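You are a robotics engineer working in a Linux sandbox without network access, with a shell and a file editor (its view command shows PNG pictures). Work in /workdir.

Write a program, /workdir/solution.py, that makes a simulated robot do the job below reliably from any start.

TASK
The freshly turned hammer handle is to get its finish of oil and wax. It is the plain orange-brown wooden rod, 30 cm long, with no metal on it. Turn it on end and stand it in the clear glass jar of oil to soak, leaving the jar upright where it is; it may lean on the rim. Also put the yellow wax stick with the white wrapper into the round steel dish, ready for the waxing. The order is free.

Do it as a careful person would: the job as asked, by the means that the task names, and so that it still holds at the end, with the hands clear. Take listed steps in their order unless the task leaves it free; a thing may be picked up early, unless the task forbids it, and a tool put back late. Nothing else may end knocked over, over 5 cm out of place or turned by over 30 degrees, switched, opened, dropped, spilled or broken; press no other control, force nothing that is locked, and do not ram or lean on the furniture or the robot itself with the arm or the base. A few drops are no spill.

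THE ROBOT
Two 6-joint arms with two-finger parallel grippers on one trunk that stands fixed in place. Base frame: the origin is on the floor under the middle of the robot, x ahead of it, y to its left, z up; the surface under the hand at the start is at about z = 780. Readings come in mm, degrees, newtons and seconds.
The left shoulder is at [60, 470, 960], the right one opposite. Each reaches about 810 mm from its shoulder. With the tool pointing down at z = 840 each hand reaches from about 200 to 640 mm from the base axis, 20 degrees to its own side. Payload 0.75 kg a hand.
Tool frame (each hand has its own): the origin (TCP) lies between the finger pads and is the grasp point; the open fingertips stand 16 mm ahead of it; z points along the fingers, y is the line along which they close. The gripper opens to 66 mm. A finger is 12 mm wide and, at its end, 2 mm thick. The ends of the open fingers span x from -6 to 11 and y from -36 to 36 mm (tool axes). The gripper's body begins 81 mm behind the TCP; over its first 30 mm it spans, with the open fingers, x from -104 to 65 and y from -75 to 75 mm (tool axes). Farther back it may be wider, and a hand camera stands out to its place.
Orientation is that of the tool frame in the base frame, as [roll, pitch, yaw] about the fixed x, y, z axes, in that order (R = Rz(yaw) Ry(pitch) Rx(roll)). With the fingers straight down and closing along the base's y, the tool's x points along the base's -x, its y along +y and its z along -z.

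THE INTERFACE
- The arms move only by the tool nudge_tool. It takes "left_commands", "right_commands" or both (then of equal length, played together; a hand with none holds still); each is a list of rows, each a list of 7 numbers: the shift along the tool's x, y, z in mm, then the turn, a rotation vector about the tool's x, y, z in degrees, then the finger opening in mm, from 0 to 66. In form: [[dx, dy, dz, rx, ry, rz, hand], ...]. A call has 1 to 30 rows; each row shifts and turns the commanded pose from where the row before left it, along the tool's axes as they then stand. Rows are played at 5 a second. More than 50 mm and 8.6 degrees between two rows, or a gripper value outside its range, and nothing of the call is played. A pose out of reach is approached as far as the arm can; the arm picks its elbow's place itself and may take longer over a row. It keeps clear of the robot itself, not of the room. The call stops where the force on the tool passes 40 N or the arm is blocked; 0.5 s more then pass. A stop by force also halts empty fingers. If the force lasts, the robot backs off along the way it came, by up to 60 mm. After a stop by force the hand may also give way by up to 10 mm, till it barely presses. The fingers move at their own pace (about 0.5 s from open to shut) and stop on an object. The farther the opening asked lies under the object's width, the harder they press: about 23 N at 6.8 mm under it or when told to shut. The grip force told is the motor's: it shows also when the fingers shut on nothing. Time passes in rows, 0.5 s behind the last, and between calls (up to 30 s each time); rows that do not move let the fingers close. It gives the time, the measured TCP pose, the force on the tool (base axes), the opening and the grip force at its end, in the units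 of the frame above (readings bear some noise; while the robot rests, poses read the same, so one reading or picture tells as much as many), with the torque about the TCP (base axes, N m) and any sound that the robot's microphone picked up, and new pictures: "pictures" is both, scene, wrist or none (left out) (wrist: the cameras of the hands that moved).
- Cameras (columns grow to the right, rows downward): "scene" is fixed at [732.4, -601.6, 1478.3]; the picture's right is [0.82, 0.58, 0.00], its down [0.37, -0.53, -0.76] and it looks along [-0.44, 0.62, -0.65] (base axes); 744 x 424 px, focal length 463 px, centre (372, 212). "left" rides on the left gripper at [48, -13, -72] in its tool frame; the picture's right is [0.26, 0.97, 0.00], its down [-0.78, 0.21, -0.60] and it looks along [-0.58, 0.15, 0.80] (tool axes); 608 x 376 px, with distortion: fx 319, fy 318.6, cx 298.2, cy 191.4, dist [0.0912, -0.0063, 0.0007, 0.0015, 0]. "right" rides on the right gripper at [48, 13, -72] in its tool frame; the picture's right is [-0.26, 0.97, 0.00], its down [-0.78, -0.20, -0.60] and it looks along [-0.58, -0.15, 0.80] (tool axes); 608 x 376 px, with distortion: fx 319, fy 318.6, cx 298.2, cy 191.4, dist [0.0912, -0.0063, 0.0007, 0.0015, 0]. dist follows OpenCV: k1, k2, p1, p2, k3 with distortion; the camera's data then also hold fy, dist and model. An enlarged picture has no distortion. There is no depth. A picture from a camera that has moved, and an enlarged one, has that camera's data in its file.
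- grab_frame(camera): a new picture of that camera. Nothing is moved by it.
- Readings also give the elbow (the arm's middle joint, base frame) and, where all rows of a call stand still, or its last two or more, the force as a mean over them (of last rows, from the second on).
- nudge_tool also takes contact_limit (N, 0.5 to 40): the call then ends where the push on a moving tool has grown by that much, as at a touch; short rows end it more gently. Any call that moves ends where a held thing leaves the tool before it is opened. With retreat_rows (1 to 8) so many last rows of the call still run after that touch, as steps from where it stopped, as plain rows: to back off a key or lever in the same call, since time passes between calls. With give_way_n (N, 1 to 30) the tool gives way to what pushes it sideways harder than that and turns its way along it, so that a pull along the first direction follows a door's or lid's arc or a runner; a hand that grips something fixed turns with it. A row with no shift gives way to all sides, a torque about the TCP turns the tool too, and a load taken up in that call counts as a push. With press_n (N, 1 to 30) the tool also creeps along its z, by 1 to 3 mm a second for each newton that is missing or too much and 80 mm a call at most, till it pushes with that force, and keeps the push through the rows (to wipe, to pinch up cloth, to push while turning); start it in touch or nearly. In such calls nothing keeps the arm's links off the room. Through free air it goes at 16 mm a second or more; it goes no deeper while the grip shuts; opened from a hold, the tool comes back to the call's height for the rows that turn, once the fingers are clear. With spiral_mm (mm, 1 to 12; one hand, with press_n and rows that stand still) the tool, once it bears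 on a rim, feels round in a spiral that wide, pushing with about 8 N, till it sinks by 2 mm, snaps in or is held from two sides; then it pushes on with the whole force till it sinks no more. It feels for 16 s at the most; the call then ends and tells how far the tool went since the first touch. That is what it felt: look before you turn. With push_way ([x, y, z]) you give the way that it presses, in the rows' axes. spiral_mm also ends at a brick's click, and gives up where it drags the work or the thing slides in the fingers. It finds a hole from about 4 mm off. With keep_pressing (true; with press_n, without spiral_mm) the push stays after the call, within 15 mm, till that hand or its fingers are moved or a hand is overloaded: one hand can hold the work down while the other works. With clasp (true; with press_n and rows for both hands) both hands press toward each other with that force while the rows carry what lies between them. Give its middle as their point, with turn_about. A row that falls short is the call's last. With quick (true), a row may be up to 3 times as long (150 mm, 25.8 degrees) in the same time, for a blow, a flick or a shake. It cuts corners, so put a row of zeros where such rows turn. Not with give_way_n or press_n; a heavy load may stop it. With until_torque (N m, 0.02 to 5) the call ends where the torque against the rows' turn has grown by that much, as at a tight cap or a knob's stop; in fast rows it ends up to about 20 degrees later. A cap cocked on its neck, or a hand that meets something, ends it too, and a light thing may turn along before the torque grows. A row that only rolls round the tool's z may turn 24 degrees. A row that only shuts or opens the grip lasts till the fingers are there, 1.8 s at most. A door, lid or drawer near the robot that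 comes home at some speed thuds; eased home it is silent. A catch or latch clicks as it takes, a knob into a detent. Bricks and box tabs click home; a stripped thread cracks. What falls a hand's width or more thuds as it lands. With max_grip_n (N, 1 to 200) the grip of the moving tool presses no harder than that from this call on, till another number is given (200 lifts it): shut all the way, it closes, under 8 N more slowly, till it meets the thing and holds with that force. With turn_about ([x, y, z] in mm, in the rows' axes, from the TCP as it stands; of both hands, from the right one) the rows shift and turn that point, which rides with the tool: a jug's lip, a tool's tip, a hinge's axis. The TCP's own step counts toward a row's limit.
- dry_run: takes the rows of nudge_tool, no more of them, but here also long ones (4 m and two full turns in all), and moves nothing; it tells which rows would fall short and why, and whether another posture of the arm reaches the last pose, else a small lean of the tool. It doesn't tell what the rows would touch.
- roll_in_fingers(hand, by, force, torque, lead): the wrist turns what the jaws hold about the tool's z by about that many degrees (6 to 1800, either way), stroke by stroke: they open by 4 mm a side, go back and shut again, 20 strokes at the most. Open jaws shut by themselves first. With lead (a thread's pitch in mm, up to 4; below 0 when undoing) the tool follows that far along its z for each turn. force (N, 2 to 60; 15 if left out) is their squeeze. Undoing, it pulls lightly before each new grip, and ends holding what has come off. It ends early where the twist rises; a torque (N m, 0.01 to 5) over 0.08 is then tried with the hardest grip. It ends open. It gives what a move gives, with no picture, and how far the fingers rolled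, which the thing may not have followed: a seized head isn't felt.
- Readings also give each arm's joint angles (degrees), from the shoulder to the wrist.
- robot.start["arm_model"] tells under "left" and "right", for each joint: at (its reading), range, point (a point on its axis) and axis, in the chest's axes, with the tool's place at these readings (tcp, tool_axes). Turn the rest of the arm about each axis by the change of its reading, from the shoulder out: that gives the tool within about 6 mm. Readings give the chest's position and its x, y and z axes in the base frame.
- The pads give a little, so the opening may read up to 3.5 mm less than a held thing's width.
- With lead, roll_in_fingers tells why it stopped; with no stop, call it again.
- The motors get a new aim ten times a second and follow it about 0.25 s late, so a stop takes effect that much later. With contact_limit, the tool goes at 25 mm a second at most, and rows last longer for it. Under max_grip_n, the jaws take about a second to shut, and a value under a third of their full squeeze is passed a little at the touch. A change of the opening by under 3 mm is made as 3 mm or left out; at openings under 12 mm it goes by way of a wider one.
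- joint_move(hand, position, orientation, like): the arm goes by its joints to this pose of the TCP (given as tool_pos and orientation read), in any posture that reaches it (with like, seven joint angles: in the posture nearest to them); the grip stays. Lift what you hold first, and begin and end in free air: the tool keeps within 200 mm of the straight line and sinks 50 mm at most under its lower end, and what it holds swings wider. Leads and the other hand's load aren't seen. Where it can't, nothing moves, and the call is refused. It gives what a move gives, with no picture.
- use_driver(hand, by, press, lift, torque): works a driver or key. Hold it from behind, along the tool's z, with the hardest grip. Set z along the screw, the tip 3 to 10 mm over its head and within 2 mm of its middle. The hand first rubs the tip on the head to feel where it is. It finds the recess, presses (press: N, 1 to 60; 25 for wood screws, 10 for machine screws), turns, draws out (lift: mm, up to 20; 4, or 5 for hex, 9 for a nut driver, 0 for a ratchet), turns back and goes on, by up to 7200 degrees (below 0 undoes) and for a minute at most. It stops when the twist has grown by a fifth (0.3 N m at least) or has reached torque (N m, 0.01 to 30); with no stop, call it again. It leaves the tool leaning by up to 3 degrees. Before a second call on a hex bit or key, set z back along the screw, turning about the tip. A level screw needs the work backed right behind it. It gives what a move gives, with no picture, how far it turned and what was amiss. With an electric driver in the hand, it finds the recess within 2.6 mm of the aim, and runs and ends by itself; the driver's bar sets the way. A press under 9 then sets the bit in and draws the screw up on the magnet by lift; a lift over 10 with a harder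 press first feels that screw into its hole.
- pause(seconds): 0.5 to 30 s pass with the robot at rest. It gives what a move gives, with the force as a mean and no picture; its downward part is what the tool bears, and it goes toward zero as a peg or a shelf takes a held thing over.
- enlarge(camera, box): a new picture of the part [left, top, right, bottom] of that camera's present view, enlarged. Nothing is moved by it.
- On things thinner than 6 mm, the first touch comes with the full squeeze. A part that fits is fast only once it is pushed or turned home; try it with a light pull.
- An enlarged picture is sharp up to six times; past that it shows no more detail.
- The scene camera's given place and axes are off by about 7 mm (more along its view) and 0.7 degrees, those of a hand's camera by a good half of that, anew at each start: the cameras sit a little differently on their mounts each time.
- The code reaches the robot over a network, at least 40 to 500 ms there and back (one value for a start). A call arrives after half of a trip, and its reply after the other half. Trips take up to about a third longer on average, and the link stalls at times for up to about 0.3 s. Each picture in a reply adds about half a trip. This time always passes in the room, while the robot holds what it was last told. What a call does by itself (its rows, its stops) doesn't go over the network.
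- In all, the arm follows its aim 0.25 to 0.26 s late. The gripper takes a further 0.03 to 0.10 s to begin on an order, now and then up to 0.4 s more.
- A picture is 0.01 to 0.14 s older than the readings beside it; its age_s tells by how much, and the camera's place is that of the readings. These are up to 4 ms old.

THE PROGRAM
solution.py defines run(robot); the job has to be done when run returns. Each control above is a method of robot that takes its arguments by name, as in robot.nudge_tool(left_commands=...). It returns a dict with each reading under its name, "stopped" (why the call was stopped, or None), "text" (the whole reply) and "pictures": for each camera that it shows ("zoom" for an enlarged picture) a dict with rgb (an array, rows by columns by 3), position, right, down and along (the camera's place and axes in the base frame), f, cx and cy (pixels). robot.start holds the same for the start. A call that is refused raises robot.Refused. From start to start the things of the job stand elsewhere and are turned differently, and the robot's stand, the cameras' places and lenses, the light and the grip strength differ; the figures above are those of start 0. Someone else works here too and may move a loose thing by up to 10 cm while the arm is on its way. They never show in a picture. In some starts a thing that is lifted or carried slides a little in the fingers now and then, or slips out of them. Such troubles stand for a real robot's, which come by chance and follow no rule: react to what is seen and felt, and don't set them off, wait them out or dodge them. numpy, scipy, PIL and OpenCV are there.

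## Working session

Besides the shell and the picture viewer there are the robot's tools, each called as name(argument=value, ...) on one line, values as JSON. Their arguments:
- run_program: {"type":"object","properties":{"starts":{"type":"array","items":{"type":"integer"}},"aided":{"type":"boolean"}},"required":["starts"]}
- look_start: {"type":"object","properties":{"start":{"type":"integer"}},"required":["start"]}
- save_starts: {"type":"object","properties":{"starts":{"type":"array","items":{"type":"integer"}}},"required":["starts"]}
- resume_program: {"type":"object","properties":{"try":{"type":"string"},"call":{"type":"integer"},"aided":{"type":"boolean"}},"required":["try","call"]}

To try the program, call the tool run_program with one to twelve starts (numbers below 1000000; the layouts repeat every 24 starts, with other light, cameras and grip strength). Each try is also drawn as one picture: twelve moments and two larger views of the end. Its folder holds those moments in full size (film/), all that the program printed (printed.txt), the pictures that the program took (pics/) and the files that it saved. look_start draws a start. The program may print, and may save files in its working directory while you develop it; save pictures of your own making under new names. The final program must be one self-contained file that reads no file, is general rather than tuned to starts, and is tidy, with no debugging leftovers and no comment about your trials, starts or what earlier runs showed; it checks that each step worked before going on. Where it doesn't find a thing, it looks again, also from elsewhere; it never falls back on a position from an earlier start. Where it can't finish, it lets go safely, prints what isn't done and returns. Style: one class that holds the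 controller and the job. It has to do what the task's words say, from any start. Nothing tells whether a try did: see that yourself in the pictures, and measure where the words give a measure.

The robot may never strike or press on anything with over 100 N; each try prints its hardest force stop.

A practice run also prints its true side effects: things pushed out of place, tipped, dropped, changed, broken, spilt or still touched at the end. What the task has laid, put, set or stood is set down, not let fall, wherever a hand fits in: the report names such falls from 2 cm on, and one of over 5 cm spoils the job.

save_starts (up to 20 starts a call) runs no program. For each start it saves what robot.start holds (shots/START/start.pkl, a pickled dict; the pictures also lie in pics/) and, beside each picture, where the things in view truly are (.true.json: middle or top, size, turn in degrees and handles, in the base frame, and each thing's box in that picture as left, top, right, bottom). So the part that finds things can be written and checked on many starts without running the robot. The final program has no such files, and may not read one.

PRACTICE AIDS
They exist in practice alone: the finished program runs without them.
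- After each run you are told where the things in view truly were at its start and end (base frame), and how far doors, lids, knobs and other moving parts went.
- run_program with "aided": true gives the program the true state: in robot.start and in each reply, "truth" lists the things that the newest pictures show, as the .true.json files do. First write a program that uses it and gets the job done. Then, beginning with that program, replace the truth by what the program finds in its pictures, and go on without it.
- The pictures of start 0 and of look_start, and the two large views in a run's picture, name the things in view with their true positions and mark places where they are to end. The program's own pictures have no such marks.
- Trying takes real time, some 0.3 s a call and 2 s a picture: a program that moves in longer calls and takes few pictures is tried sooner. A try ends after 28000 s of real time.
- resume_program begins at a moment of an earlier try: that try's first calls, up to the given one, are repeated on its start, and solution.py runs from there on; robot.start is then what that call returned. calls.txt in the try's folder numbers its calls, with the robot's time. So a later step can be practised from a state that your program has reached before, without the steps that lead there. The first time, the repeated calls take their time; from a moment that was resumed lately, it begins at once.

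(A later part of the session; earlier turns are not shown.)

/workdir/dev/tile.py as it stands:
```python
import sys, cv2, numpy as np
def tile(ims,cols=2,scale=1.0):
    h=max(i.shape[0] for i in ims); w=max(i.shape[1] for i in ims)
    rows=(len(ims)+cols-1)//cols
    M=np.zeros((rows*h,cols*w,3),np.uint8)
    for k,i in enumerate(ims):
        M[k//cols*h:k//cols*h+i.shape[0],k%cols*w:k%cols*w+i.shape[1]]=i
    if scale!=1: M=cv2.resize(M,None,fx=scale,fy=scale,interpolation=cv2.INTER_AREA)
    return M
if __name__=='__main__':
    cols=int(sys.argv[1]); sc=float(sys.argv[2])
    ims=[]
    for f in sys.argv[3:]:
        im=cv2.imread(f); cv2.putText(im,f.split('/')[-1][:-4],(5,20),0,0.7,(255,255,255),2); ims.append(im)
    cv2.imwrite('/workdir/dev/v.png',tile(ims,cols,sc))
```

run_program(starts=[384,385,386,387,388,389,390,391,392,393,394,395])

```text
start 384: the program ran to its end; ended at 239 s after 156 calls; force stops 0; side effects: none; picture: runs/042_start384/film.png
truly, at the start (base frame, mm): hammer handle middle [393.0, -220.0, 796.0], turned 0.0 degrees; jar of finishing oil middle [532.0, 104.0, 835.0], turned 59.0 degrees; wax stick middle [580.0, -40.0, 791.0], turned 70.0 degrees; steel oil dish middle [297.0, 132.0, 803.0], turned -40.0 degrees; centre punch middle [517.0, -278.0, 786.0], turned -86.0 degrees; caliper leg middle [596.0, -261.0, 784.0], turned to 0.0 degrees (shut 0.0, open 45.0)
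truly, at the end (base frame, mm): hammer handle middle [529.0, 103.0, 934.0], turned 47.0 degrees; jar of finishing oil middle [532.0, 104.0, 835.0], turned 59.0 degrees; wax stick middle [289.0, 126.0, 817.0], turned 14.0 degrees; steel oil dish middle [297.0, 132.0, 803.0], turned -40.0 degrees; centre punch middle [517.0, -278.0, 786.0], turned -86.0 degrees; coarse sanding block middle [530.0, -490.0, 795.0], turned -94.0 degrees
truly, parts that move: caliper leg turns from 0 (shut) to 45 (open) degrees: 0 at the start, 0 to 0 on the way, 0 at the end; banjo lock lever turns from 0 (shut) to 50 (open) degrees: -0 at the start, -0 to -0 on the way, -0 at the end
Done: the wax is in the dish.
Done: the handle is in the jar.

start 385: the program ran to its end; ended at 167 s after 120 calls; force stops 0; side effects: none; picture: runs/042_start385/film.png
truly, at the start (base frame, mm): hammer handle middle [393.0, -220.0, 796.0], turned 0.0 degrees; jar of finishing oil middle [568.0, -36.0, 835.0], turned 113.0 degrees; wax stick middle [489.0, -180.0, 791.0], turned -16.0 degrees; steel oil dish middle [431.0, 149.0, 803.0], turned -83.0 degrees; centre punch middle [517.0, -278.0, 786.0], turned -86.0 degrees; caliper leg middle [596.0, -262.0, 784.0], turned to 0.0 degrees (shut 0.0, open 45.0)
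truly, at the end (base frame, mm): hammer handle middle [599.0, -25.0, 927.0], turned 47.0 degrees; jar of finishing oil middle [568.0, -36.0, 835.0], turned 113.0 degrees; wax stick middle [436.0, 151.0, 816.0], turned -143.0 degrees; steel oil dish middle [431.0, 149.0, 803.0], turned -83.0 degrees; coarse sanding block middle [530.0, -490.0, 795.0], turned -94.0 degrees; centre punch middle [517.0, -278.0, 786.0], turned -86.0 degrees
truly, parts that move: caliper leg turns from 0 (shut) to 45 (open) degrees: 0 at the start, 0 to 0 on the way, 0 at the end; tool rest lock lever turns from 0 (shut) to 90 (open) degrees: 0 at the start, 0 to 0 on the way, 0 at the end; banjo lock lever turns from 0 (shut) to 50 (open) degrees: -0 at the start, -0 to -0 on the way, -0 at the end
Done: the wax is in the dish.
Done: the handle is in the jar.

start 386: the program ran to its end; ended at 195 s after 159 calls; force stops 0; side effects: none; picture: runs/042_start386/film.png
truly, at the start (base frame, mm): hammer handle middle [393.0, -220.0, 796.0], turned 0.0 degrees; jar of finishing oil middle [491.0, 25.0, 835.0], turned 100.0 degrees; wax stick middle [581.0, -130.0, 791.0], turned -17.0 degrees; steel oil dish middle [396.0, 149.0, 803.0], turned 10.0 degrees; centre punch middle [517.0, -278.0, 786.0], turned -86.0 degrees; caliper leg middle [596.0, -262.0, 784.0], turned to 0.0 degrees (shut 0.0, open 45.0)
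truly, at the end (base frame, mm): hammer handle middle [489.0, 29.0, 934.0], turned 46.0 degrees; jar of finishing oil middle [491.0, 25.0, 835.0], turned 100.0 degrees; wax stick middle [391.0, 150.0, 817.0], turned -106.0 degrees; steel oil dish middle [394.0, 142.0, 803.0], turned 8.0 degrees; coarse sanding block middle [530.0, -490.0, 795.0], turned -94.0 degrees; centre punch middle [517.0, -278.0, 786.0], turned -86.0 degrees
truly, parts that move: caliper leg turns from 0 (shut) to 45 (open) degrees: 0 at the start, 0 to 0 on the way, 0 at the end; banjo lock lever turns from 0 (shut) to 50 (open) degrees: -0 at the start, -0 to -0 on the way, -0 at the end; left bench drawer slides from 0 (shut) to 340 (open) mm: 0 at the start, 0 to 0 on the way, 0 at the end; tool rest lock lever turns from 0 (shut) to 90 (open) degrees: 0 at the start, 0 to 0 on the way, 0 at the end
Done: the wax is in the dish.
Done: the handle is in the jar.

start 387: the program ran to its end; ended at 165 s after 120 calls; force stops 0; side effects: none; picture: runs/042_start387/film.png
truly, at the start (base frame, mm): hammer handle middle [393.0, -170.0, 796.0], turned 0.0 degrees; jar of finishing oil middle [577.0, 80.0, 835.0], turned -138.0 degrees; wax stick middle [584.0, -53.0, 791.0], turned 49.0 degrees; steel oil dish middle [330.0, 113.0, 803.0], turned -9.0 degrees; centre punch middle [517.0, -228.0, 786.0], turned -86.0 degrees; caliper leg middle [596.0, -211.0, 784.0], turned to 0.0 degrees (shut 0.0, open 45.0)
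truly, at the end (base frame, mm): hammer handle middle [573.0, 80.0, 934.0], turned 60.0 degrees; jar of finishing oil middle [577.0, 80.0, 835.0], turned -138.0 degrees; wax stick middle [331.0, 117.0, 816.0], turned -122.0 degrees; steel oil dish middle [330.0, 112.0, 803.0], turned -9.0 degrees; coarse sanding block middle [530.0, -440.0, 795.0], turned -94.0 degrees; centre punch middle [517.0, -228.0, 786.0], turned -86.0 degrees
truly, parts that move: caliper leg turns from 0 (shut) to 45 (open) degrees: 0 at the start, 0 to 0 on the way, 0 at the end; banjo lock lever turns from 0 (shut) to 50 (open) degrees: -0 at the start, -0 to -0 on the way, -0 at the end; tool rest lock lever turns from 0 (shut) to 90 (open) degrees: 0 at the start, 0 to 0 on the way, 0 at the end; left bench drawer slides from 0 (shut) to 340 (open) mm: 0 at the start, 0 to 0 on the way, 0 at the end
Done: the wax is in the dish.
Done: the handle is in the jar.

start 388: the program ran to its end; ended at 160 s after 107 calls; force stops 0; side effects: none; picture: runs/042_start388/film.png
truly, at the start (base frame, mm): hammer handle middle [393.0, -170.0, 796.0], turned 0.0 degrees; jar of finishing oil middle [565.0, 97.0, 835.0], turned 2.0 degrees; wax stick middle [516.0, -106.0, 791.0], turned 31.0 degrees; steel oil dish middle [315.0, 65.0, 803.0], turned -110.0 degrees; centre punch middle [517.0, -228.0, 786.0], turned -86.0 degrees; caliper leg middle [596.0, -211.0, 784.0], turned to 0.0 degrees (shut 0.0, open 45.0)
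truly, at the end (base frame, mm): hammer handle middle [563.0, 99.0, 934.0], turned 63.0 degrees; jar of finishing oil middle [565.0, 97.0, 835.0], turned 2.0 degrees; wax stick middle [312.0, 77.0, 818.0], turned -76.0 degrees; steel oil dish middle [315.0, 65.0, 803.0], turned -110.0 degrees; coarse sanding block middle [530.0, -440.0, 795.0], turned -94.0 degrees; centre punch middle [517.0, -228.0, 786.0], turned -86.0 degrees
truly, parts that move: caliper leg turns from 0 (shut) to 45 (open) degrees: 0 at the start, 0 to 0 on the way, 0 at the end; tool rest lock lever turns from 0 (shut) to 90 (open) degrees: 0 at the start, 0 to 0 on the way, 0 at the end
Done: the wax is in the dish.
Done: the handle is in the jar.

start 389: the program ran to its end; ended at 223 s after 162 calls; force stops 0; side effects: none; picture: runs/042_start389/film.png
truly, at the start (base frame, mm): hammer handle middle [393.0, -170.0, 796.0], turned 0.0 degrees; jar of finishing oil middle [539.0, 87.0, 835.0], turned -160.0 degrees; wax stick middle [543.0, -73.0, 791.0], turned -80.0 degrees; steel oil dish middle [450.0, 222.0, 803.0], turned 72.0 degrees; centre punch middle [517.0, -228.0, 786.0], turned -86.0 degrees
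truly, at the end (base frame, mm): hammer handle middle [538.0, 85.0, 934.0], turned 72.0 degrees; jar of finishing oil middle [539.0, 87.0, 835.0], turned -160.0 degrees; wax stick middle [458.0, 226.0, 817.0], turned -118.0 degrees; steel oil dish middle [450.0, 221.0, 803.0], turned 72.0 degrees; coarse sanding block middle [530.0, -440.0, 795.0], turned -94.0 degrees; centre punch middle [517.0, -228.0, 786.0], turned -86.0 degrees
truly, parts that move: caliper leg turns from 0 (shut) to 45 (open) degrees: 0 at the start, 0 to 0 on the way, 0 at the end
Done: the wax is in the dish.
Done: the handle is in the jar.

start 390: the program ran to its end; ended at 164 s after 115 calls; force stops 0; side effects: none; picture: runs/042_start390/film.png
truly, at the start (base frame, mm): hammer handle middle [443.0, -120.0, 796.0], turned 0.0 degrees; jar of finishing oil middle [547.0, 140.0, 835.0], turned -125.0 degrees; wax stick middle [554.0, 9.0, 791.0], turned -28.0 degrees; steel oil dish middle [363.0, 217.0, 803.0], turned 46.0 degrees; centre punch middle [567.0, -178.0, 786.0], turned -86.0 degrees
truly, at the end (base frame, mm): hammer handle middle [568.0, 130.0, 934.0], turned -5.0 degrees; jar of finishing oil middle [547.0, 140.0, 835.0], turned -125.0 degrees; wax stick middle [357.0, 218.0, 816.0], turned 0.0 degrees; steel oil dish middle [362.0, 219.0, 803.0], turned 46.0 degrees
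truly, parts that move: caliper leg turns from 0 (shut) to 45 (open) degrees: 0 at the start, 0 to 0 on the way, 0 at the end; left bench drawer slides from 0 (shut) to 340 (open) mm: 0 at the start, 0 to 0 on the way, 0 at the end
Done: the wax is in the dish.
Done: the handle is in the jar.

start 391: the program ran to its end; ended at 161 s after 116 calls; force stops 0; side effects: none; picture: runs/042_start391/film.png
truly, at the start (base frame, mm): hammer handle middle [393.0, -220.0, 796.0], turned 0.0 degrees; jar of finishing oil middle [568.0, -20.0, 835.0], turned 154.0 degrees; wax stick middle [531.0, -134.0, 791.0], turned -112.0 degrees; steel oil dish middle [408.0, 165.0, 803.0], turned 173.0 degrees; centre punch middle [517.0, -278.0, 786.0], turned -86.0 degrees
truly, at the end (base frame, mm): hammer handle middle [566.0, -22.0, 934.0], turned 26.0 degrees; jar of finishing oil middle [568.0, -20.0, 835.0], turned 154.0 degrees; wax stick middle [410.0, 170.0, 816.0], turned -105.0 degrees; steel oil dish middle [408.0, 165.0, 803.0], turned 173.0 degrees; coarse sanding block middle [530.0, -490.0, 795.0], turned -94.0 degrees; centre punch middle [517.0, -278.0, 786.0], turned -86.0 degrees
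truly, parts that move: caliper leg turns from 0 (shut) to 45 (open) degrees: 0 at the start, 0 to 0 on the way, 0 at the end; banjo lock lever turns from 0 (shut) to 50 (open) degrees: -0 at the start, -0 to -0 on the way, -0 at the end; tool rest lock lever turns from 0 (shut) to 90 (open) degrees: 0 at the start, 0 to 0 on the way, 0 at the end
Done: the wax is in the dish.
Done: the handle is in the jar.

start 392: the program ran to its end; ended at 165 s after 107 calls; force stops 0; side effects: none; picture: runs/042_start392/film.png
truly, at the start (base frame, mm): hammer handle middle [393.0, -220.0, 796.0], turned 0.0 degrees; jar of finishing oil middle [574.0, 76.0, 835.0], turned 132.0 degrees; wax stick middle [581.0, -108.0, 791.0], turned -27.0 degrees; steel oil dish middle [301.0, 169.0, 803.0], turned -1.0 degrees; centre punch middle [517.0, -278.0, 786.0], turned -86.0 degrees; caliper leg middle [596.0, -261.0, 784.0], turned to 0.0 degrees (shut 0.0, open 45.0); outside calipers middle [645.0, -286.0, 781.0], turned -90.0 degrees
truly, at the end (base frame, mm): hammer handle middle [570.0, 75.0, 934.0], turned 50.0 degrees; jar of finishing oil middle [574.0, 76.0, 835.0], turned 132.0 degrees; wax stick middle [301.0, 173.0, 816.0], turned -91.0 degrees; steel oil dish middle [301.0, 168.0, 803.0], turned -1.0 degrees; coarse sanding block middle [530.0, -490.0, 795.0], turned -94.0 degrees; centre punch middle [517.0, -278.0, 786.0], turned -86.0 degrees
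truly, parts that move: caliper leg turns from 0 (shut) to 45 (open) degrees: 0 at the start, 0 to 0 on the way, 0 at the end; banjo lock lever turns from 0 (shut) to 50 (open) degrees: -0 at the start, -0 to -0 on the way, -0 at the end; tool rest lock lever turns from 0 (shut) to 90 (open) degrees: 0 at the start, 0 to 0 on the way, 0 at the end
Done: the wax is in the dish.
Done: the handle is in the jar.

start 393: the program ran to its end; ended at 192 s after 158 calls; force stops 1, the hardest at 40 N; side effects: none; picture: runs/042_start393/film.png
truly, at the start (base frame, mm): hammer handle middle [443.0, -170.0, 796.0], turned 0.0 degrees; jar of finishing oil middle [627.0, 145.0, 835.0], turned -152.0 degrees; wax stick middle [582.0, -45.0, 791.0], turned 177.0 degrees; steel oil dish middle [330.0, 55.0, 803.0], turned -12.0 degrees; centre punch middle [567.0, -228.0, 786.0], turned -86.0 degrees
truly, at the end (base frame, mm): hammer handle middle [655.0, 130.0, 928.0], turned -19.0 degrees; jar of finishing oil middle [627.0, 145.0, 835.0], turned -152.0 degrees; wax stick middle [330.0, 60.0, 816.0], turned 81.0 degrees; steel oil dish middle [330.0, 55.0, 803.0], turned -12.0 degrees
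truly, parts that move: caliper leg turns from 0 (shut) to 45 (open) degrees: 0 at the start, 0 to 0 on the way, 0 at the end; left bench drawer slides from 0 (shut) to 340 (open) mm: 0 at the start, 0 to 0 on the way, 0 at the end; right bench drawer slides from 0 (shut) to 340 (open) mm: 0 at the start, 0 to 0 on the way, 0 at the end; tool rest lock lever turns from 0 (shut) to 90 (open) degrees: 0 at the start, 0 to 0 on the way, 0 at the end
Setback: the left arm was stopped: stopped (left hand): the force on the tool passed its limit at 40 N (the readings are from after the stop); the commanded pose is now the measured one
Done: the wax is in the dish.
Done: the handle is in the jar.

start 394: the program ran to its end; ended at 270 s after 193 calls; force stops 0; side effects: none; picture: runs/042_start394/film.png
truly, at the start (base frame, mm): hammer handle middle [393.0, -170.0, 796.0], turned 0.0 degrees; jar of finishing oil middle [492.0, 182.0, 835.0], turned -155.0 degrees; wax stick middle [578.0, -69.0, 791.0], turned 66.0 degrees; steel oil dish middle [354.0, 194.0, 803.0], turned -128.0 degrees; centre punch middle [517.0, -228.0, 786.0], turned -86.0 degrees
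truly, at the end (base frame, mm): hammer handle middle [495.0, 180.0, 934.0], turned 20.0 degrees; jar of finishing oil middle [492.0, 182.0, 835.0], turned -155.0 degrees; wax stick middle [348.0, 185.0, 817.0], turned 48.0 degrees; steel oil dish middle [354.0, 194.0, 803.0], turned -128.0 degrees; coarse sanding block middle [530.0, -440.0, 795.0], turned -94.0 degrees
truly, parts that move: caliper leg turns from 0 (shut) to 45 (open) degrees: 0 at the start, 0 to 0 on the way, 0 at the end
Done: the wax is in the dish.
Done: the handle is in the jar.

start 395: the program ran to its end; ended at 181 s after 131 calls; force stops 0; side effects: none; picture: runs/042_start395/film.png
truly, at the start (base frame, mm): hammer handle middle [393.0, -170.0, 796.0], turned 0.0 degrees; jar of finishing oil middle [585.0, 51.0, 835.0], turned 84.0 degrees; wax stick middle [484.0, -107.0, 791.0], turned 5.0 degrees; steel oil dish middle [425.0, 112.0, 803.0], turned 55.0 degrees; centre punch middle [517.0, -228.0, 786.0], turned -86.0 degrees; caliper leg middle [596.0, -212.0, 784.0], turned to 0.0 degrees (shut 0.0, open 45.0); coarse sanding block middle [530.0, -440.0, 795.0], turned -94.0 degrees
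truly, at the end (base frame, mm): hammer handle middle [585.0, 49.0, 934.0], turned 50.0 degrees; jar of finishing oil middle [585.0, 51.0, 835.0], turned 84.0 degrees; wax stick middle [432.0, 120.0, 817.0], turned 48.0 degrees; steel oil dish middle [425.0, 112.0, 803.0], turned 55.0 degrees; coarse sanding block middle [530.0, -440.0, 795.0], turned -94.0 degrees; centre punch middle [517.0, -228.0, 786.0], turned -86.0 degrees
truly, parts that move: caliper leg turns from 0 (shut) to 45 (open) degrees: 0 at the start, 0 to 0 on the way, 0 at the end; left bench drawer slides from 0 (shut) to 340 (open) mm: 0 at the start, 0 to 0 on the way, 0 at the end; tool rest lock lever turns from 0 (shut) to 90 (open) degrees: 0 at the start, 0 to 0 on the way, 0 at the end; banjo lock lever turns from 0 (shut) to 50 (open) degrees: -0 at the start, -0 to -0 on the way, -0 at the end
Done: the wax is in the dish.
Done: the handle is in the jar.
```

View /workdir/runs/042_start393/film.png

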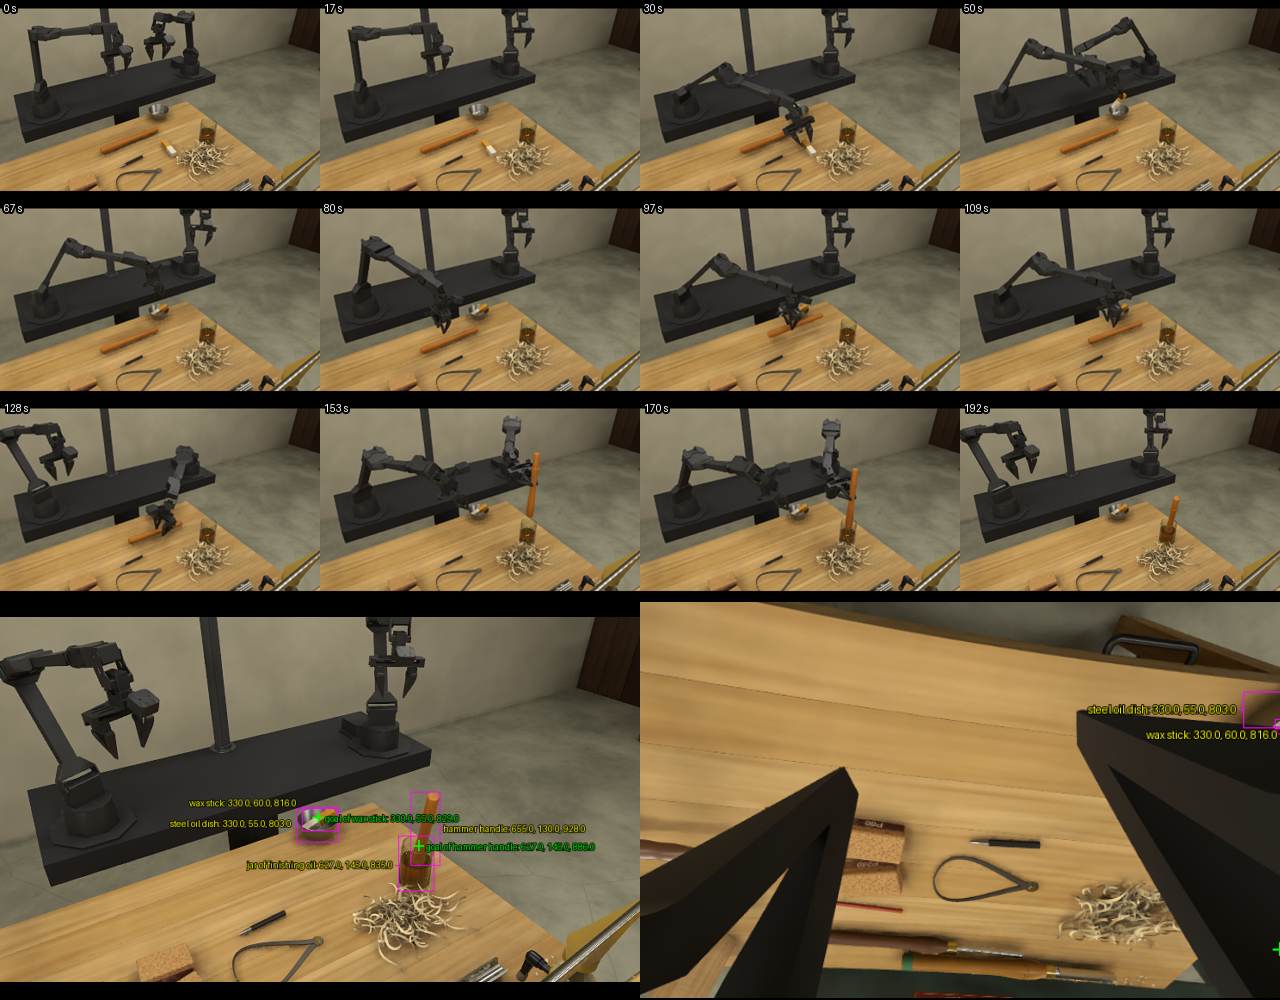

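run_program(starts=[396,397,398,399,400,401,402,403,404,405,406,407])

```text
start 396: the program ran to its end; ended at 206 s after 152 calls; force stops 0; side effects: none; picture: runs/043_start396/film.png
truly, at the start (base frame, mm): hammer handle middle [393.0, -170.0, 796.0], turned 0.0 degrees; jar of finishing oil middle [513.0, 13.0, 835.0], turned 100.0 degrees; wax stick middle [640.0, -104.0, 791.0], turned 7.0 degrees; steel oil dish middle [382.0, 209.0, 803.0], turned -28.0 degrees; centre punch middle [517.0, -228.0, 786.0], turned -86.0 degrees
truly, at the end (base frame, mm): hammer handle middle [512.0, 12.0, 934.0], turned 34.0 degrees; jar of finishing oil middle [513.0, 13.0, 835.0], turned 100.0 degrees; wax stick middle [372.0, 211.0, 817.0], turned 0.0 degrees; steel oil dish middle [382.0, 209.0, 803.0], turned -28.0 degrees; coarse sanding block middle [530.0, -440.0, 795.0], turned -94.0 degrees
truly, parts that move: caliper leg turns from 0 (shut) to 45 (open) degrees: 0 at the start, 0 to 0 on the way, 0 at the end
Done: the wax is in the dish.
Done: the handle is in the jar.

start 397: the program ran to its end; ended at 212 s after 155 calls; force stops 0; side effects: none; picture: runs/043_start397/film.png
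truly, at the start (base frame, mm): hammer handle middle [393.0, -270.0, 796.0], turned 0.0 degrees; jar of finishing oil middle [630.0, -21.0, 835.0], turned 161.0 degrees; wax stick middle [606.0, -133.0, 791.0], turned 48.0 degrees; steel oil dish middle [452.0, 104.0, 803.0], turned 118.0 degrees; centre punch middle [517.0, -328.0, 786.0], turned -86.0 degrees; caliper leg middle [596.0, -312.0, 784.0], turned to 0.0 degrees (shut 0.0, open 45.0)
truly, at the end (base frame, mm): hammer handle middle [614.0, -42.0, 933.0], turned 30.0 degrees; jar of finishing oil middle [630.0, -21.0, 835.0], turned 161.0 degrees; wax stick middle [461.0, 99.0, 817.0], turned 118.0 degrees; steel oil dish middle [452.0, 104.0, 803.0], turned 118.0 degrees; centre punch middle [517.0, -328.0, 786.0], turned -86.0 degrees; coarse sanding block middle [530.0, -540.0, 795.0], turned -94.0 degrees
truly, parts that move: caliper leg turns from 0 (shut) to 45 (open) degrees: 0 at the start, 0 to 0 on the way, 0 at the end; banjo lock lever turns from 0 (shut) to 50 (open) degrees: -0 at the start, -0 to -0 on the way, -0 at the end; tool rest lock lever turns from 0 (shut) to 90 (open) degrees: 0 at the start, 0 to 0 on the way, 0 at the end; tool rest turns from -25 (shut) to 25 (open) degrees: -0 at the start, -0 to -0 on the way, -0 at the end; tool rest post slides from -24 (shut) to 25 (open) mm: -0 at the start, -0 to -0 on the way, -0 at the end
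Done: the wax is in the dish.
Done: the handle is in the jar.

start 398: the program ran to its end; ended at 170 s after 141 calls; force stops 0; side effects: none; picture: runs/043_start398/film.png
truly, at the start (base frame, mm): hammer handle middle [393.0, -170.0, 796.0], turned 0.0 degrees; jar of finishing oil middle [537.0, 80.0, 835.0], turned -165.0 degrees; wax stick middle [491.0, -49.0, 791.0], turned -39.0 degrees; steel oil dish middle [479.0, 226.0, 803.0], turned 65.0 degrees; centre punch middle [517.0, -228.0, 786.0], turned -86.0 degrees; caliper leg middle [596.0, -212.0, 784.0], turned to 0.0 degrees (shut 0.0, open 45.0)
truly, at the end (base frame, mm): hammer handle middle [536.0, 76.0, 934.0], turned 47.0 degrees; jar of finishing oil middle [537.0, 80.0, 835.0], turned -165.0 degrees; wax stick middle [476.0, 226.0, 816.0], turned -1.0 degrees; steel oil dish middle [480.0, 225.0, 803.0], turned 65.0 degrees; coarse sanding block middle [530.0, -440.0, 795.0], turned -94.0 degrees
truly, parts that move: caliper leg turns from 0 (shut) to 45 (open) degrees: 0 at the start, 0 to 0 on the way, 0 at the end
Done: the wax is in the dish.
Done: the handle is in the jar.

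start 399: the program ran to its end; ended at 143 s after 113 calls; force stops 0; side effects: none; picture: runs/043_start399/film.png
truly, at the start (base frame, mm): hammer handle middle [393.0, -120.0, 796.0], turned 0.0 degrees; jar of finishing oil middle [536.0, 225.0, 835.0], turned 14.0 degrees; wax stick middle [484.0, 3.0, 791.0], turned -75.0 degrees; steel oil dish middle [306.0, 159.0, 803.0], turned -14.0 degrees; centre punch middle [517.0, -178.0, 786.0], turned -86.0 degrees; caliper leg middle [596.0, -162.0, 784.0], turned to 0.0 degrees (shut 0.0, open 45.0)
truly, at the end (base frame, mm): hammer handle middle [536.0, 228.0, 934.0], turned 20.0 degrees; jar of finishing oil middle [536.0, 225.0, 835.0], turned 14.0 degrees; wax stick middle [308.0, 169.0, 817.0], turned -89.0 degrees; steel oil dish middle [306.0, 159.0, 803.0], turned -14.0 degrees; coarse sanding block middle [530.0, -390.0, 795.0], turned -94.0 degrees
truly, parts that move: caliper leg turns from 0 (shut) to 45 (open) degrees: 0 at the start, 0 to 0 on the way, 0 at the end
Done: the wax is in the dish.
Done: the handle is in the jar.

start 400: the program ran to its end; ended at 167 s after 112 calls; force stops 0; side effects: none; picture: runs/043_start400/film.png
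truly, at the start (base frame, mm): hammer handle middle [393.0, -220.0, 796.0], turned 0.0 degrees; jar of finishing oil middle [517.0, 138.0, 835.0], turned -140.0 degrees; wax stick middle [537.0, -172.0, 791.0], turned 5.0 degrees; steel oil dish middle [360.0, 65.0, 803.0], turned 108.0 degrees; centre punch middle [517.0, -278.0, 786.0], turned -86.0 degrees; caliper leg middle [596.0, -261.0, 784.0], turned to 0.0 degrees (shut 0.0, open 45.0)
truly, at the end (base frame, mm): hammer handle middle [511.0, 136.0, 934.0], turned 74.0 degrees; jar of finishing oil middle [517.0, 138.0, 835.0], turned -140.0 degrees; wax stick middle [362.0, 77.0, 818.0], turned -105.0 degrees; steel oil dish middle [360.0, 65.0, 803.0], turned 108.0 degrees; coarse sanding block middle [530.0, -490.0, 795.0], turned -94.0 degrees; centre punch middle [517.0, -278.0, 786.0], turned -86.0 degrees
truly, parts that move: caliper leg turns from 0 (shut) to 45 (open) degrees: 0 at the start, 0 to 0 on the way, 0 at the end; banjo lock lever turns from 0 (shut) to 50 (open) degrees: -0 at the start, -0 to -0 on the way, -0 at the end; tool rest lock lever turns from 0 (shut) to 90 (open) degrees: 0 at the start, 0 to 0 on the way, 0 at the end
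Done: the wax is in the dish.
Done: the handle is in the jar.

start 401: the program ran to its end; ended at 174 s after 127 calls; force stops 0; side effects: none; picture: runs/043_start401/film.png
truly, at the start (base frame, mm): hammer handle middle [393.0, -170.0, 796.0], turned 0.0 degrees; jar of finishing oil middle [622.0, 52.0, 835.0], turned 178.0 degrees; wax stick middle [519.0, -89.0, 791.0], turned 167.0 degrees; steel oil dish middle [412.0, 168.0, 803.0], turned 94.0 degrees; centre punch middle [517.0, -228.0, 786.0], turned -86.0 degrees
truly, at the end (base frame, mm): hammer handle middle [620.0, 49.0, 934.0], turned 59.0 degrees; jar of finishing oil middle [622.0, 52.0, 835.0], turned 178.0 degrees; wax stick middle [413.0, 173.0, 816.0], turned -100.0 degrees; steel oil dish middle [412.0, 168.0, 803.0], turned 94.0 degrees; coarse sanding block middle [530.0, -440.0, 795.0], turned -94.0 degrees; centre punch middle [517.0, -228.0, 786.0], turned -86.0 degrees
truly, parts that move: caliper leg turns from 0 (shut) to 45 (open) degrees: 0 at the start, 0 to 0 on the way, 0 at the end; banjo lock lever turns from 0 (shut) to 50 (open) degrees: -0 at the start, -0 to -0 on the way, -0 at the end; right bench drawer slides from 0 (shut) to 340 (open) mm: 0 at the start, 0 to 0 on the way, 0 at the end; tool rest lock lever turns from 0 (shut) to 90 (open) degrees: 0 at the start, 0 to 0 on the way, 0 at the end; tool rest post slides from -24 (shut) to 25 (open) mm: -0 at the start, -0 to -0 on the way, -0 at the end; tool rest turns from -25 (shut) to 25 (open) degrees: 0 at the start, 0 to 0 on the way, 0 at the end
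Done: the wax is in the dish.
Done: the handle is in the jar.

start 402: the program ran to its end; ended at 233 s after 162 calls; force stops 0; side effects: none; picture: runs/043_start402/film.png
truly, at the start (base frame, mm): hammer handle middle [393.0, -120.0, 796.0], turned 0.0 degrees; jar of finishing oil middle [584.0, 78.0, 835.0], turned 26.0 degrees; wax stick middle [506.0, -69.0, 791.0], turned 29.0 degrees; steel oil dish middle [457.0, 219.0, 803.0], turned 103.0 degrees; centre punch middle [517.0, -178.0, 786.0], turned -86.0 degrees; caliper leg middle [596.0, -162.0, 784.0], turned to 0.0 degrees (shut 0.0, open 45.0)
truly, at the end (base frame, mm): hammer handle middle [585.0, 75.0, 934.0], turned 60.0 degrees; jar of finishing oil middle [584.0, 78.0, 835.0], turned 26.0 degrees; wax stick middle [451.0, 208.0, 818.0], turned 78.0 degrees; steel oil dish middle [457.0, 218.0, 803.0], turned 103.0 degrees; coarse sanding block middle [530.0, -390.0, 795.0], turned -94.0 degrees
truly, parts that move: caliper leg turns from 0 (shut) to 45 (open) degrees: 0 at the start, 0 to 0 on the way, 0 at the end; tool rest lock lever turns from 0 (shut) to 90 (open) degrees: 0 at the start, 0 to 0 on the way, 0 at the end; banjo lock lever turns from 0 (shut) to 50 (open) degrees: -0 at the start, -0 to -0 on the way, -0 at the end
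Done: the wax is in the dish.
Done: the handle is in the jar.

start 403: the program ran to its end; ended at 208 s after 140 calls; force stops 0; side effects: none; picture: runs/043_start403/film.png
truly, at the start (base frame, mm): hammer handle middle [393.0, -120.0, 796.0], turned 0.0 degrees; jar of finishing oil middle [524.0, 106.0, 835.0], turned -173.0 degrees; wax stick middle [528.0, 23.0, 791.0], turned -14.0 degrees; steel oil dish middle [338.0, 211.0, 803.0], turned -70.0 degrees; centre punch middle [517.0, -178.0, 786.0], turned -86.0 degrees
truly, at the end (base frame, mm): hammer handle middle [525.0, 103.0, 934.0], turned 69.0 degrees; jar of finishing oil middle [524.0, 106.0, 835.0], turned -173.0 degrees; wax stick middle [341.0, 208.0, 816.0], turned 16.0 degrees; steel oil dish middle [346.0, 213.0, 803.0], turned -71.0 degrees; coarse sanding block middle [530.0, -390.0, 795.0], turned -94.0 degrees
truly, parts that move: caliper leg turns from 0 (shut) to 45 (open) degrees: 0 at the start, 0 to 0 on the way, 0 at the end; left bench drawer slides from 0 (shut) to 340 (open) mm: 0 at the start, 0 to 0 on the way, 0 at the end; right bench drawer slides from 0 (shut) to 340 (open) mm: 0 at the start, 0 to 0 on the way, 0 at the end; tool rest lock lever turns from 0 (shut) to 90 (open) degrees: 0 at the start, 0 to 0 on the way, 0 at the end
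Done: the wax is in the dish.
Done: the handle is in the jar.

start 404: the program ran to its end; ended at 219 s after 171 calls; force stops 0; side effects: none; picture: runs/043_start404/film.png
truly, at the start (base frame, mm): hammer handle middle [393.0, -120.0, 796.0], turned 0.0 degrees; jar of finishing oil middle [593.0, 148.0, 835.0], turned -46.0 degrees; wax stick middle [573.0, -20.0, 791.0], turned 66.0 degrees; steel oil dish middle [366.0, 170.0, 803.0], turned 110.0 degrees; centre punch middle [517.0, -178.0, 786.0], turned -86.0 degrees; caliper leg middle [596.0, -162.0, 784.0], turned to 0.0 degrees (shut 0.0, open 45.0)
truly, at the end (base frame, mm): hammer handle middle [597.0, 144.0, 934.0], turned -5.0 degrees; jar of finishing oil middle [593.0, 148.0, 835.0], turned -46.0 degrees; wax stick middle [433.0, 217.0, 818.0], turned 88.0 degrees; steel oil dish middle [433.0, 204.0, 803.0], turned 109.0 degrees; coarse sanding block middle [530.0, -390.0, 795.0], turned -94.0 degrees
truly, parts that move: caliper leg turns from 0 (shut) to 45 (open) degrees: 0 at the start, 0 to 0 on the way, 0 at the end
Setback: the wax or the dish was not where expected
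Done: the wax is in the dish.
Done: the handle is in the jar.

start 405: the program ran to its end; ended at 179 s after 135 calls; force stops 0; side effects: none; picture: runs/043_start405/film.png
truly, at the start (base frame, mm): hammer handle middle [393.0, -170.0, 796.0], turned 0.0 degrees; jar of finishing oil middle [615.0, 16.0, 835.0], turned -159.0 degrees; wax stick middle [517.0, -11.0, 791.0], turned -118.0 degrees; steel oil dish middle [333.0, 189.0, 803.0], turned -2.0 degrees; centre punch middle [517.0, -228.0, 786.0], turned -86.0 degrees
truly, at the end (base frame, mm): hammer handle middle [648.0, 22.0, 927.0], turned 35.0 degrees; jar of finishing oil middle [616.0, 16.0, 835.0], turned -164.0 degrees; wax stick middle [337.0, 193.0, 816.0], turned -134.0 degrees; steel oil dish middle [333.0, 189.0, 803.0], turned -2.0 degrees; coarse sanding block middle [530.0, -440.0, 795.0], turned -94.0 degrees; centre punch middle [517.0, -228.0, 786.0], turned -86.0 degrees
truly, parts that move: caliper leg turns from 0 (shut) to 45 (open) degrees: 0 at the start, 0 to 0 on the way, 0 at the end; left bench drawer slides from 0 (shut) to 340 (open) mm: 0 at the start, 0 to 0 on the way, 0 at the end; tool rest lock lever turns from 0 (shut) to 90 (open) degrees: 0 at the start, 0 to 0 on the way, 0 at the end; banjo lock lever turns from 0 (shut) to 50 (open) degrees: -0 at the start, -0 to -0 on the way, -0 at the end; tool rest turns from -25 (shut) to 25 (open) degrees: 0 at the start, 0 to 0 on the way, 0 at the end
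Setback: the handle caught on something on its way down
Done: the wax is in the dish.
Done: the handle is in the jar.

start 406: the program ran to its end; ended at 202 s after 132 calls; force stops 0; side effects: none; picture: runs/043_start406/film.png
truly, at the start (base frame, mm): hammer handle middle [393.0, -220.0, 796.0], turned 0.0 degrees; jar of finishing oil middle [498.0, 91.0, 835.0], turned -80.0 degrees; wax stick middle [525.0, -147.0, 791.0], turned -171.0 degrees; steel oil dish middle [356.0, 60.0, 803.0], turned -129.0 degrees
truly, at the end (base frame, mm): hammer handle middle [499.0, 84.0, 934.0], turned 43.0 degrees; jar of finishing oil middle [498.0, 91.0, 835.0], turned -80.0 degrees; wax stick middle [363.0, 63.0, 817.0], turned -155.0 degrees; steel oil dish middle [356.0, 60.0, 803.0], turned -129.0 degrees; centre punch middle [517.0, -278.0, 786.0], turned -86.0 degrees; coarse sanding block middle [530.0, -490.0, 795.0], turned -94.0 degrees
truly, parts that move: caliper leg turns from 0 (shut) to 45 (open) degrees: 0 at the start, 0 to 0 on the way, 0 at the end; left bench drawer slides from 0 (shut) to 340 (open) mm: 0 at the start, 0 to 0 on the way, 0 at the end
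Done: the wax is in the dish.
Done: the handle is in the jar.

start 407: the program ran to its end; ended at 154 s after 121 calls; force stops 0; side effects: none; picture: runs/043_start407/film.png
truly, at the start (base frame, mm): hammer handle middle [393.0, -220.0, 796.0], turned 0.0 degrees; jar of finishing oil middle [604.0, 17.0, 835.0], turned -55.0 degrees; wax stick middle [519.0, -95.0, 791.0], turned -35.0 degrees; steel oil dish middle [298.0, 174.0, 803.0], turned 31.0 degrees; centre punch middle [517.0, -278.0, 786.0], turned -86.0 degrees; caliper leg middle [596.0, -261.0, 784.0], turned to 0.0 degrees (shut 0.0, open 45.0); outside calipers middle [645.0, -286.0, 781.0], turned -90.0 degrees; coarse sanding block middle [530.0, -490.0, 795.0], turned -94.0 degrees
truly, at the end (base frame, mm): hammer handle middle [600.0, 14.0, 934.0], turned 36.0 degrees; jar of finishing oil middle [604.0, 17.0, 835.0], turned -55.0 degrees; wax stick middle [295.0, 180.0, 816.0], turned -72.0 degrees; steel oil dish middle [298.0, 174.0, 803.0], turned 31.0 degrees; coarse sanding block middle [530.0, -490.0, 795.0], turned -94.0 degrees; centre punch middle [517.0, -278.0, 786.0], turned -86.0 degrees
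truly, parts that move: caliper leg turns from 0 (shut) to 45 (open) degrees: 0 at the start, 0 to 0 on the way, 0 at the end; tool rest lock lever turns from 0 (shut) to 90 (open) degrees: 0 at the start, 0 to 0 on the way, 0 at the end; banjo lock lever turns from 0 (shut) to 50 (open) degrees: -0 at the start, -0 to -0 on the way, -0 at the end; tool rest post slides from -24 (shut) to 25 (open) mm: -0 at the start, -0 to -0 on the way, -0 at the end
Done: the wax is in the dish.
Done: the handle is in the jar.
```

View /workdir/runs/043_start405/film.png

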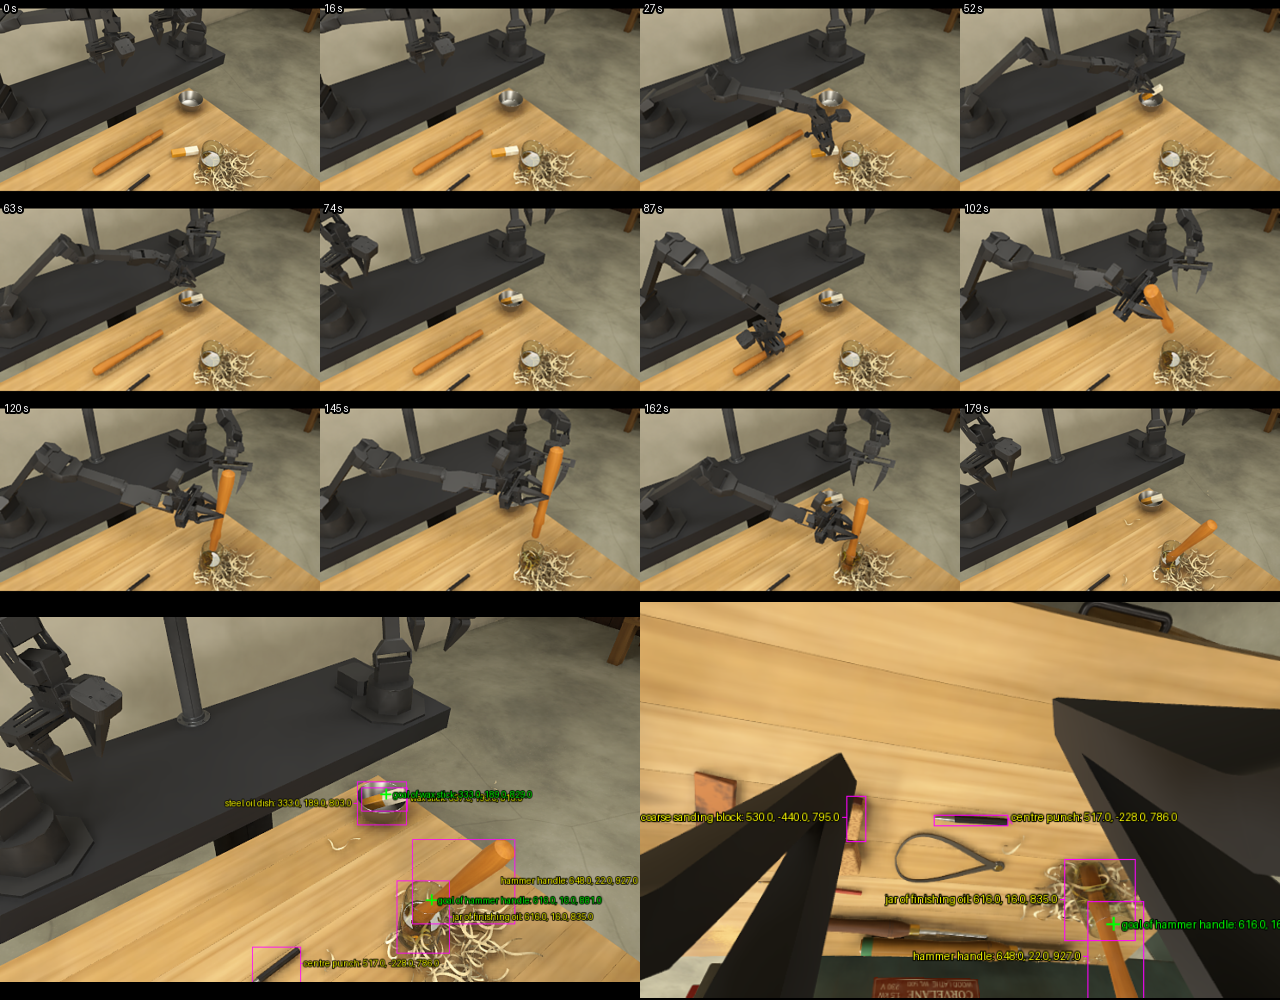

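View /workdir/runs/043_start404/film.png

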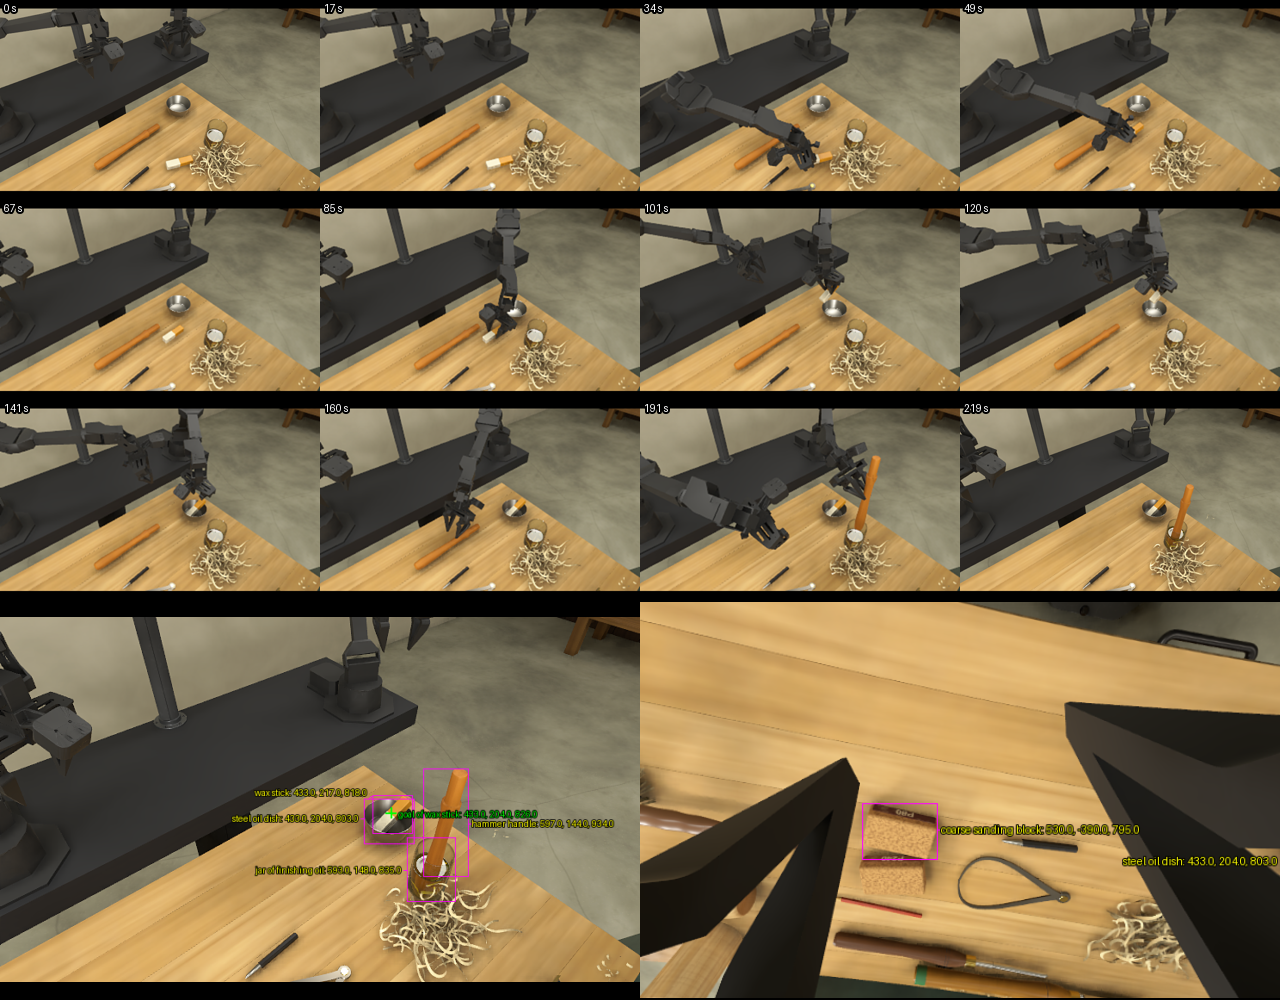

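```bash
cd /workdir; cmp solution.py dev/core.py && cmp solution.py runs/043_start407/solution.py && echo "solution.py is the validated file"; ls runs/043_start405/pics | grep png | tail -16; tail -50 runs/043_start405/calls.txt | tr '\n' ';'
```

```text
solution.py is the validated file
112_zoom.png
122_zoom.png
123_zoom.png
125_zoom.png
126_zoom.png
128_zoom.png
129_zoom.png
133_zoom.png
134_zoom.png
137_zoom.png
138_zoom.png
154_zoom.png
155_zoom.png
156_zoom.png
157_zoom.png
158_zoom.png
84 105.4 s nudge_tool;85 105.5 s enlarge;86 105.7 s enlarge;87 112.3 s nudge_tool;88 113.3 s nudge_tool;89 113.3 s enlarge;90 113.5 s enlarge;91 120.3 s nudge_tool;92 120.3 s enlarge;93 120.5 s enlarge;94 124.2 s nudge_tool;95 125.9 s nudge_tool;96 127.7 s nudge_tool;97 129.5 s nudge_tool;98 130.7 s nudge_tool;99 133.4 s nudge_tool;100 134.8 s nudge_tool;101 134.9 s enlarge;102 135.0 s enlarge;103 137.1 s joint_move;104 137.2 s enlarge;105 137.4 s enlarge;106 139.0 s joint_move;107 139.1 s enlarge;108 139.2 s enlarge;109 144.8 s nudge_tool;110 145.7 s nudge_tool;111 145.8 s enlarge;112 145.9 s enlarge;113 152.8 s nudge_tool;114 152.9 s enlarge;115 153.0 s enlarge;116 156.7 s nudge_tool;117 158.4 s nudge_tool;118 160.2 s nudge_tool;119 161.6 s nudge_tool;120 162.8 s nudge_tool;121 163.9 s nudge_tool;122 165.1 s nudge_tool;123 166.3 s nudge_tool;124 167.9 s nudge_tool;125 168.9 s nudge_tool;126 170.9 s nudge_tool;127 172.5 s joint_move;128 176.1 s joint_move;129 176.2 s enlarge;130 176.3 s enlarge;131 177.1 s enlarge;132 177.3 s enlarge;133 178.7 s enlarge;
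```

```bash
cd /workdir; ls runs/043_start405/pics | grep png | tr '\n' ' '; ls runs/043_start405/film; cd runs/043_start405/pics; python3 /workdir/dev/tile.py 3 0.62 $(ls *.png | tail -19 | sed -n '2p;3p;4p;5p;8p;9p;12p;13p;14p' | sed "s#^#$PWD/#")
```

```text
000_left.png 000_right.png 000_scene.png 001_zoom.png 002_zoom.png 003_zoom.png 004_zoom.png 005_zoom.png 006_zoom.png 007_zoom.png 008_zoom.png 010_zoom.png 011_zoom.png 012_zoom.png 017_zoom.png 018_zoom.png 019_zoom.png 020_zoom.png 023_zoom.png 025_zoom.png 031_zoom.png 032_zoom.png 033_zoom.png 036_zoom.png 037_zoom.png 040_zoom.png 041_zoom.png 042_zoom.png 045_zoom.png 046_zoom.png 047_zoom.png 050_zoom.png 051_zoom.png 052_zoom.png 064_zoom.png 065_zoom.png 066_zoom.png 068_zoom.png 069_zoom.png 070_zoom.png 075_zoom.png 076_zoom.png 077_zoom.png 079_zoom.png 083_zoom.png 090_zoom.png 091_zoom.png 094_zoom.png 095_zoom.png 102_zoom.png 103_zoom.png 107_zoom.png 108_zoom.png 111_zoom.png 112_zoom.png 122_zoom.png 123_zoom.png 125_zoom.png 126_zoom.png 128_zoom.png 129_zoom.png 133_zoom.png 134_zoom.png 137_zoom.png 138_zoom.png 154_zoom.png 155_zoom.png 156_zoom.png 157_zoom.png 158_zoom.png 00_0s.png
01_16s.png
02_27s.png
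03_52s.png
04_63s.png
05_74s.png
06_87s.png
07_102s.png
08_120s.png
09_145s.png
10_162s.png
11_179s.png
```

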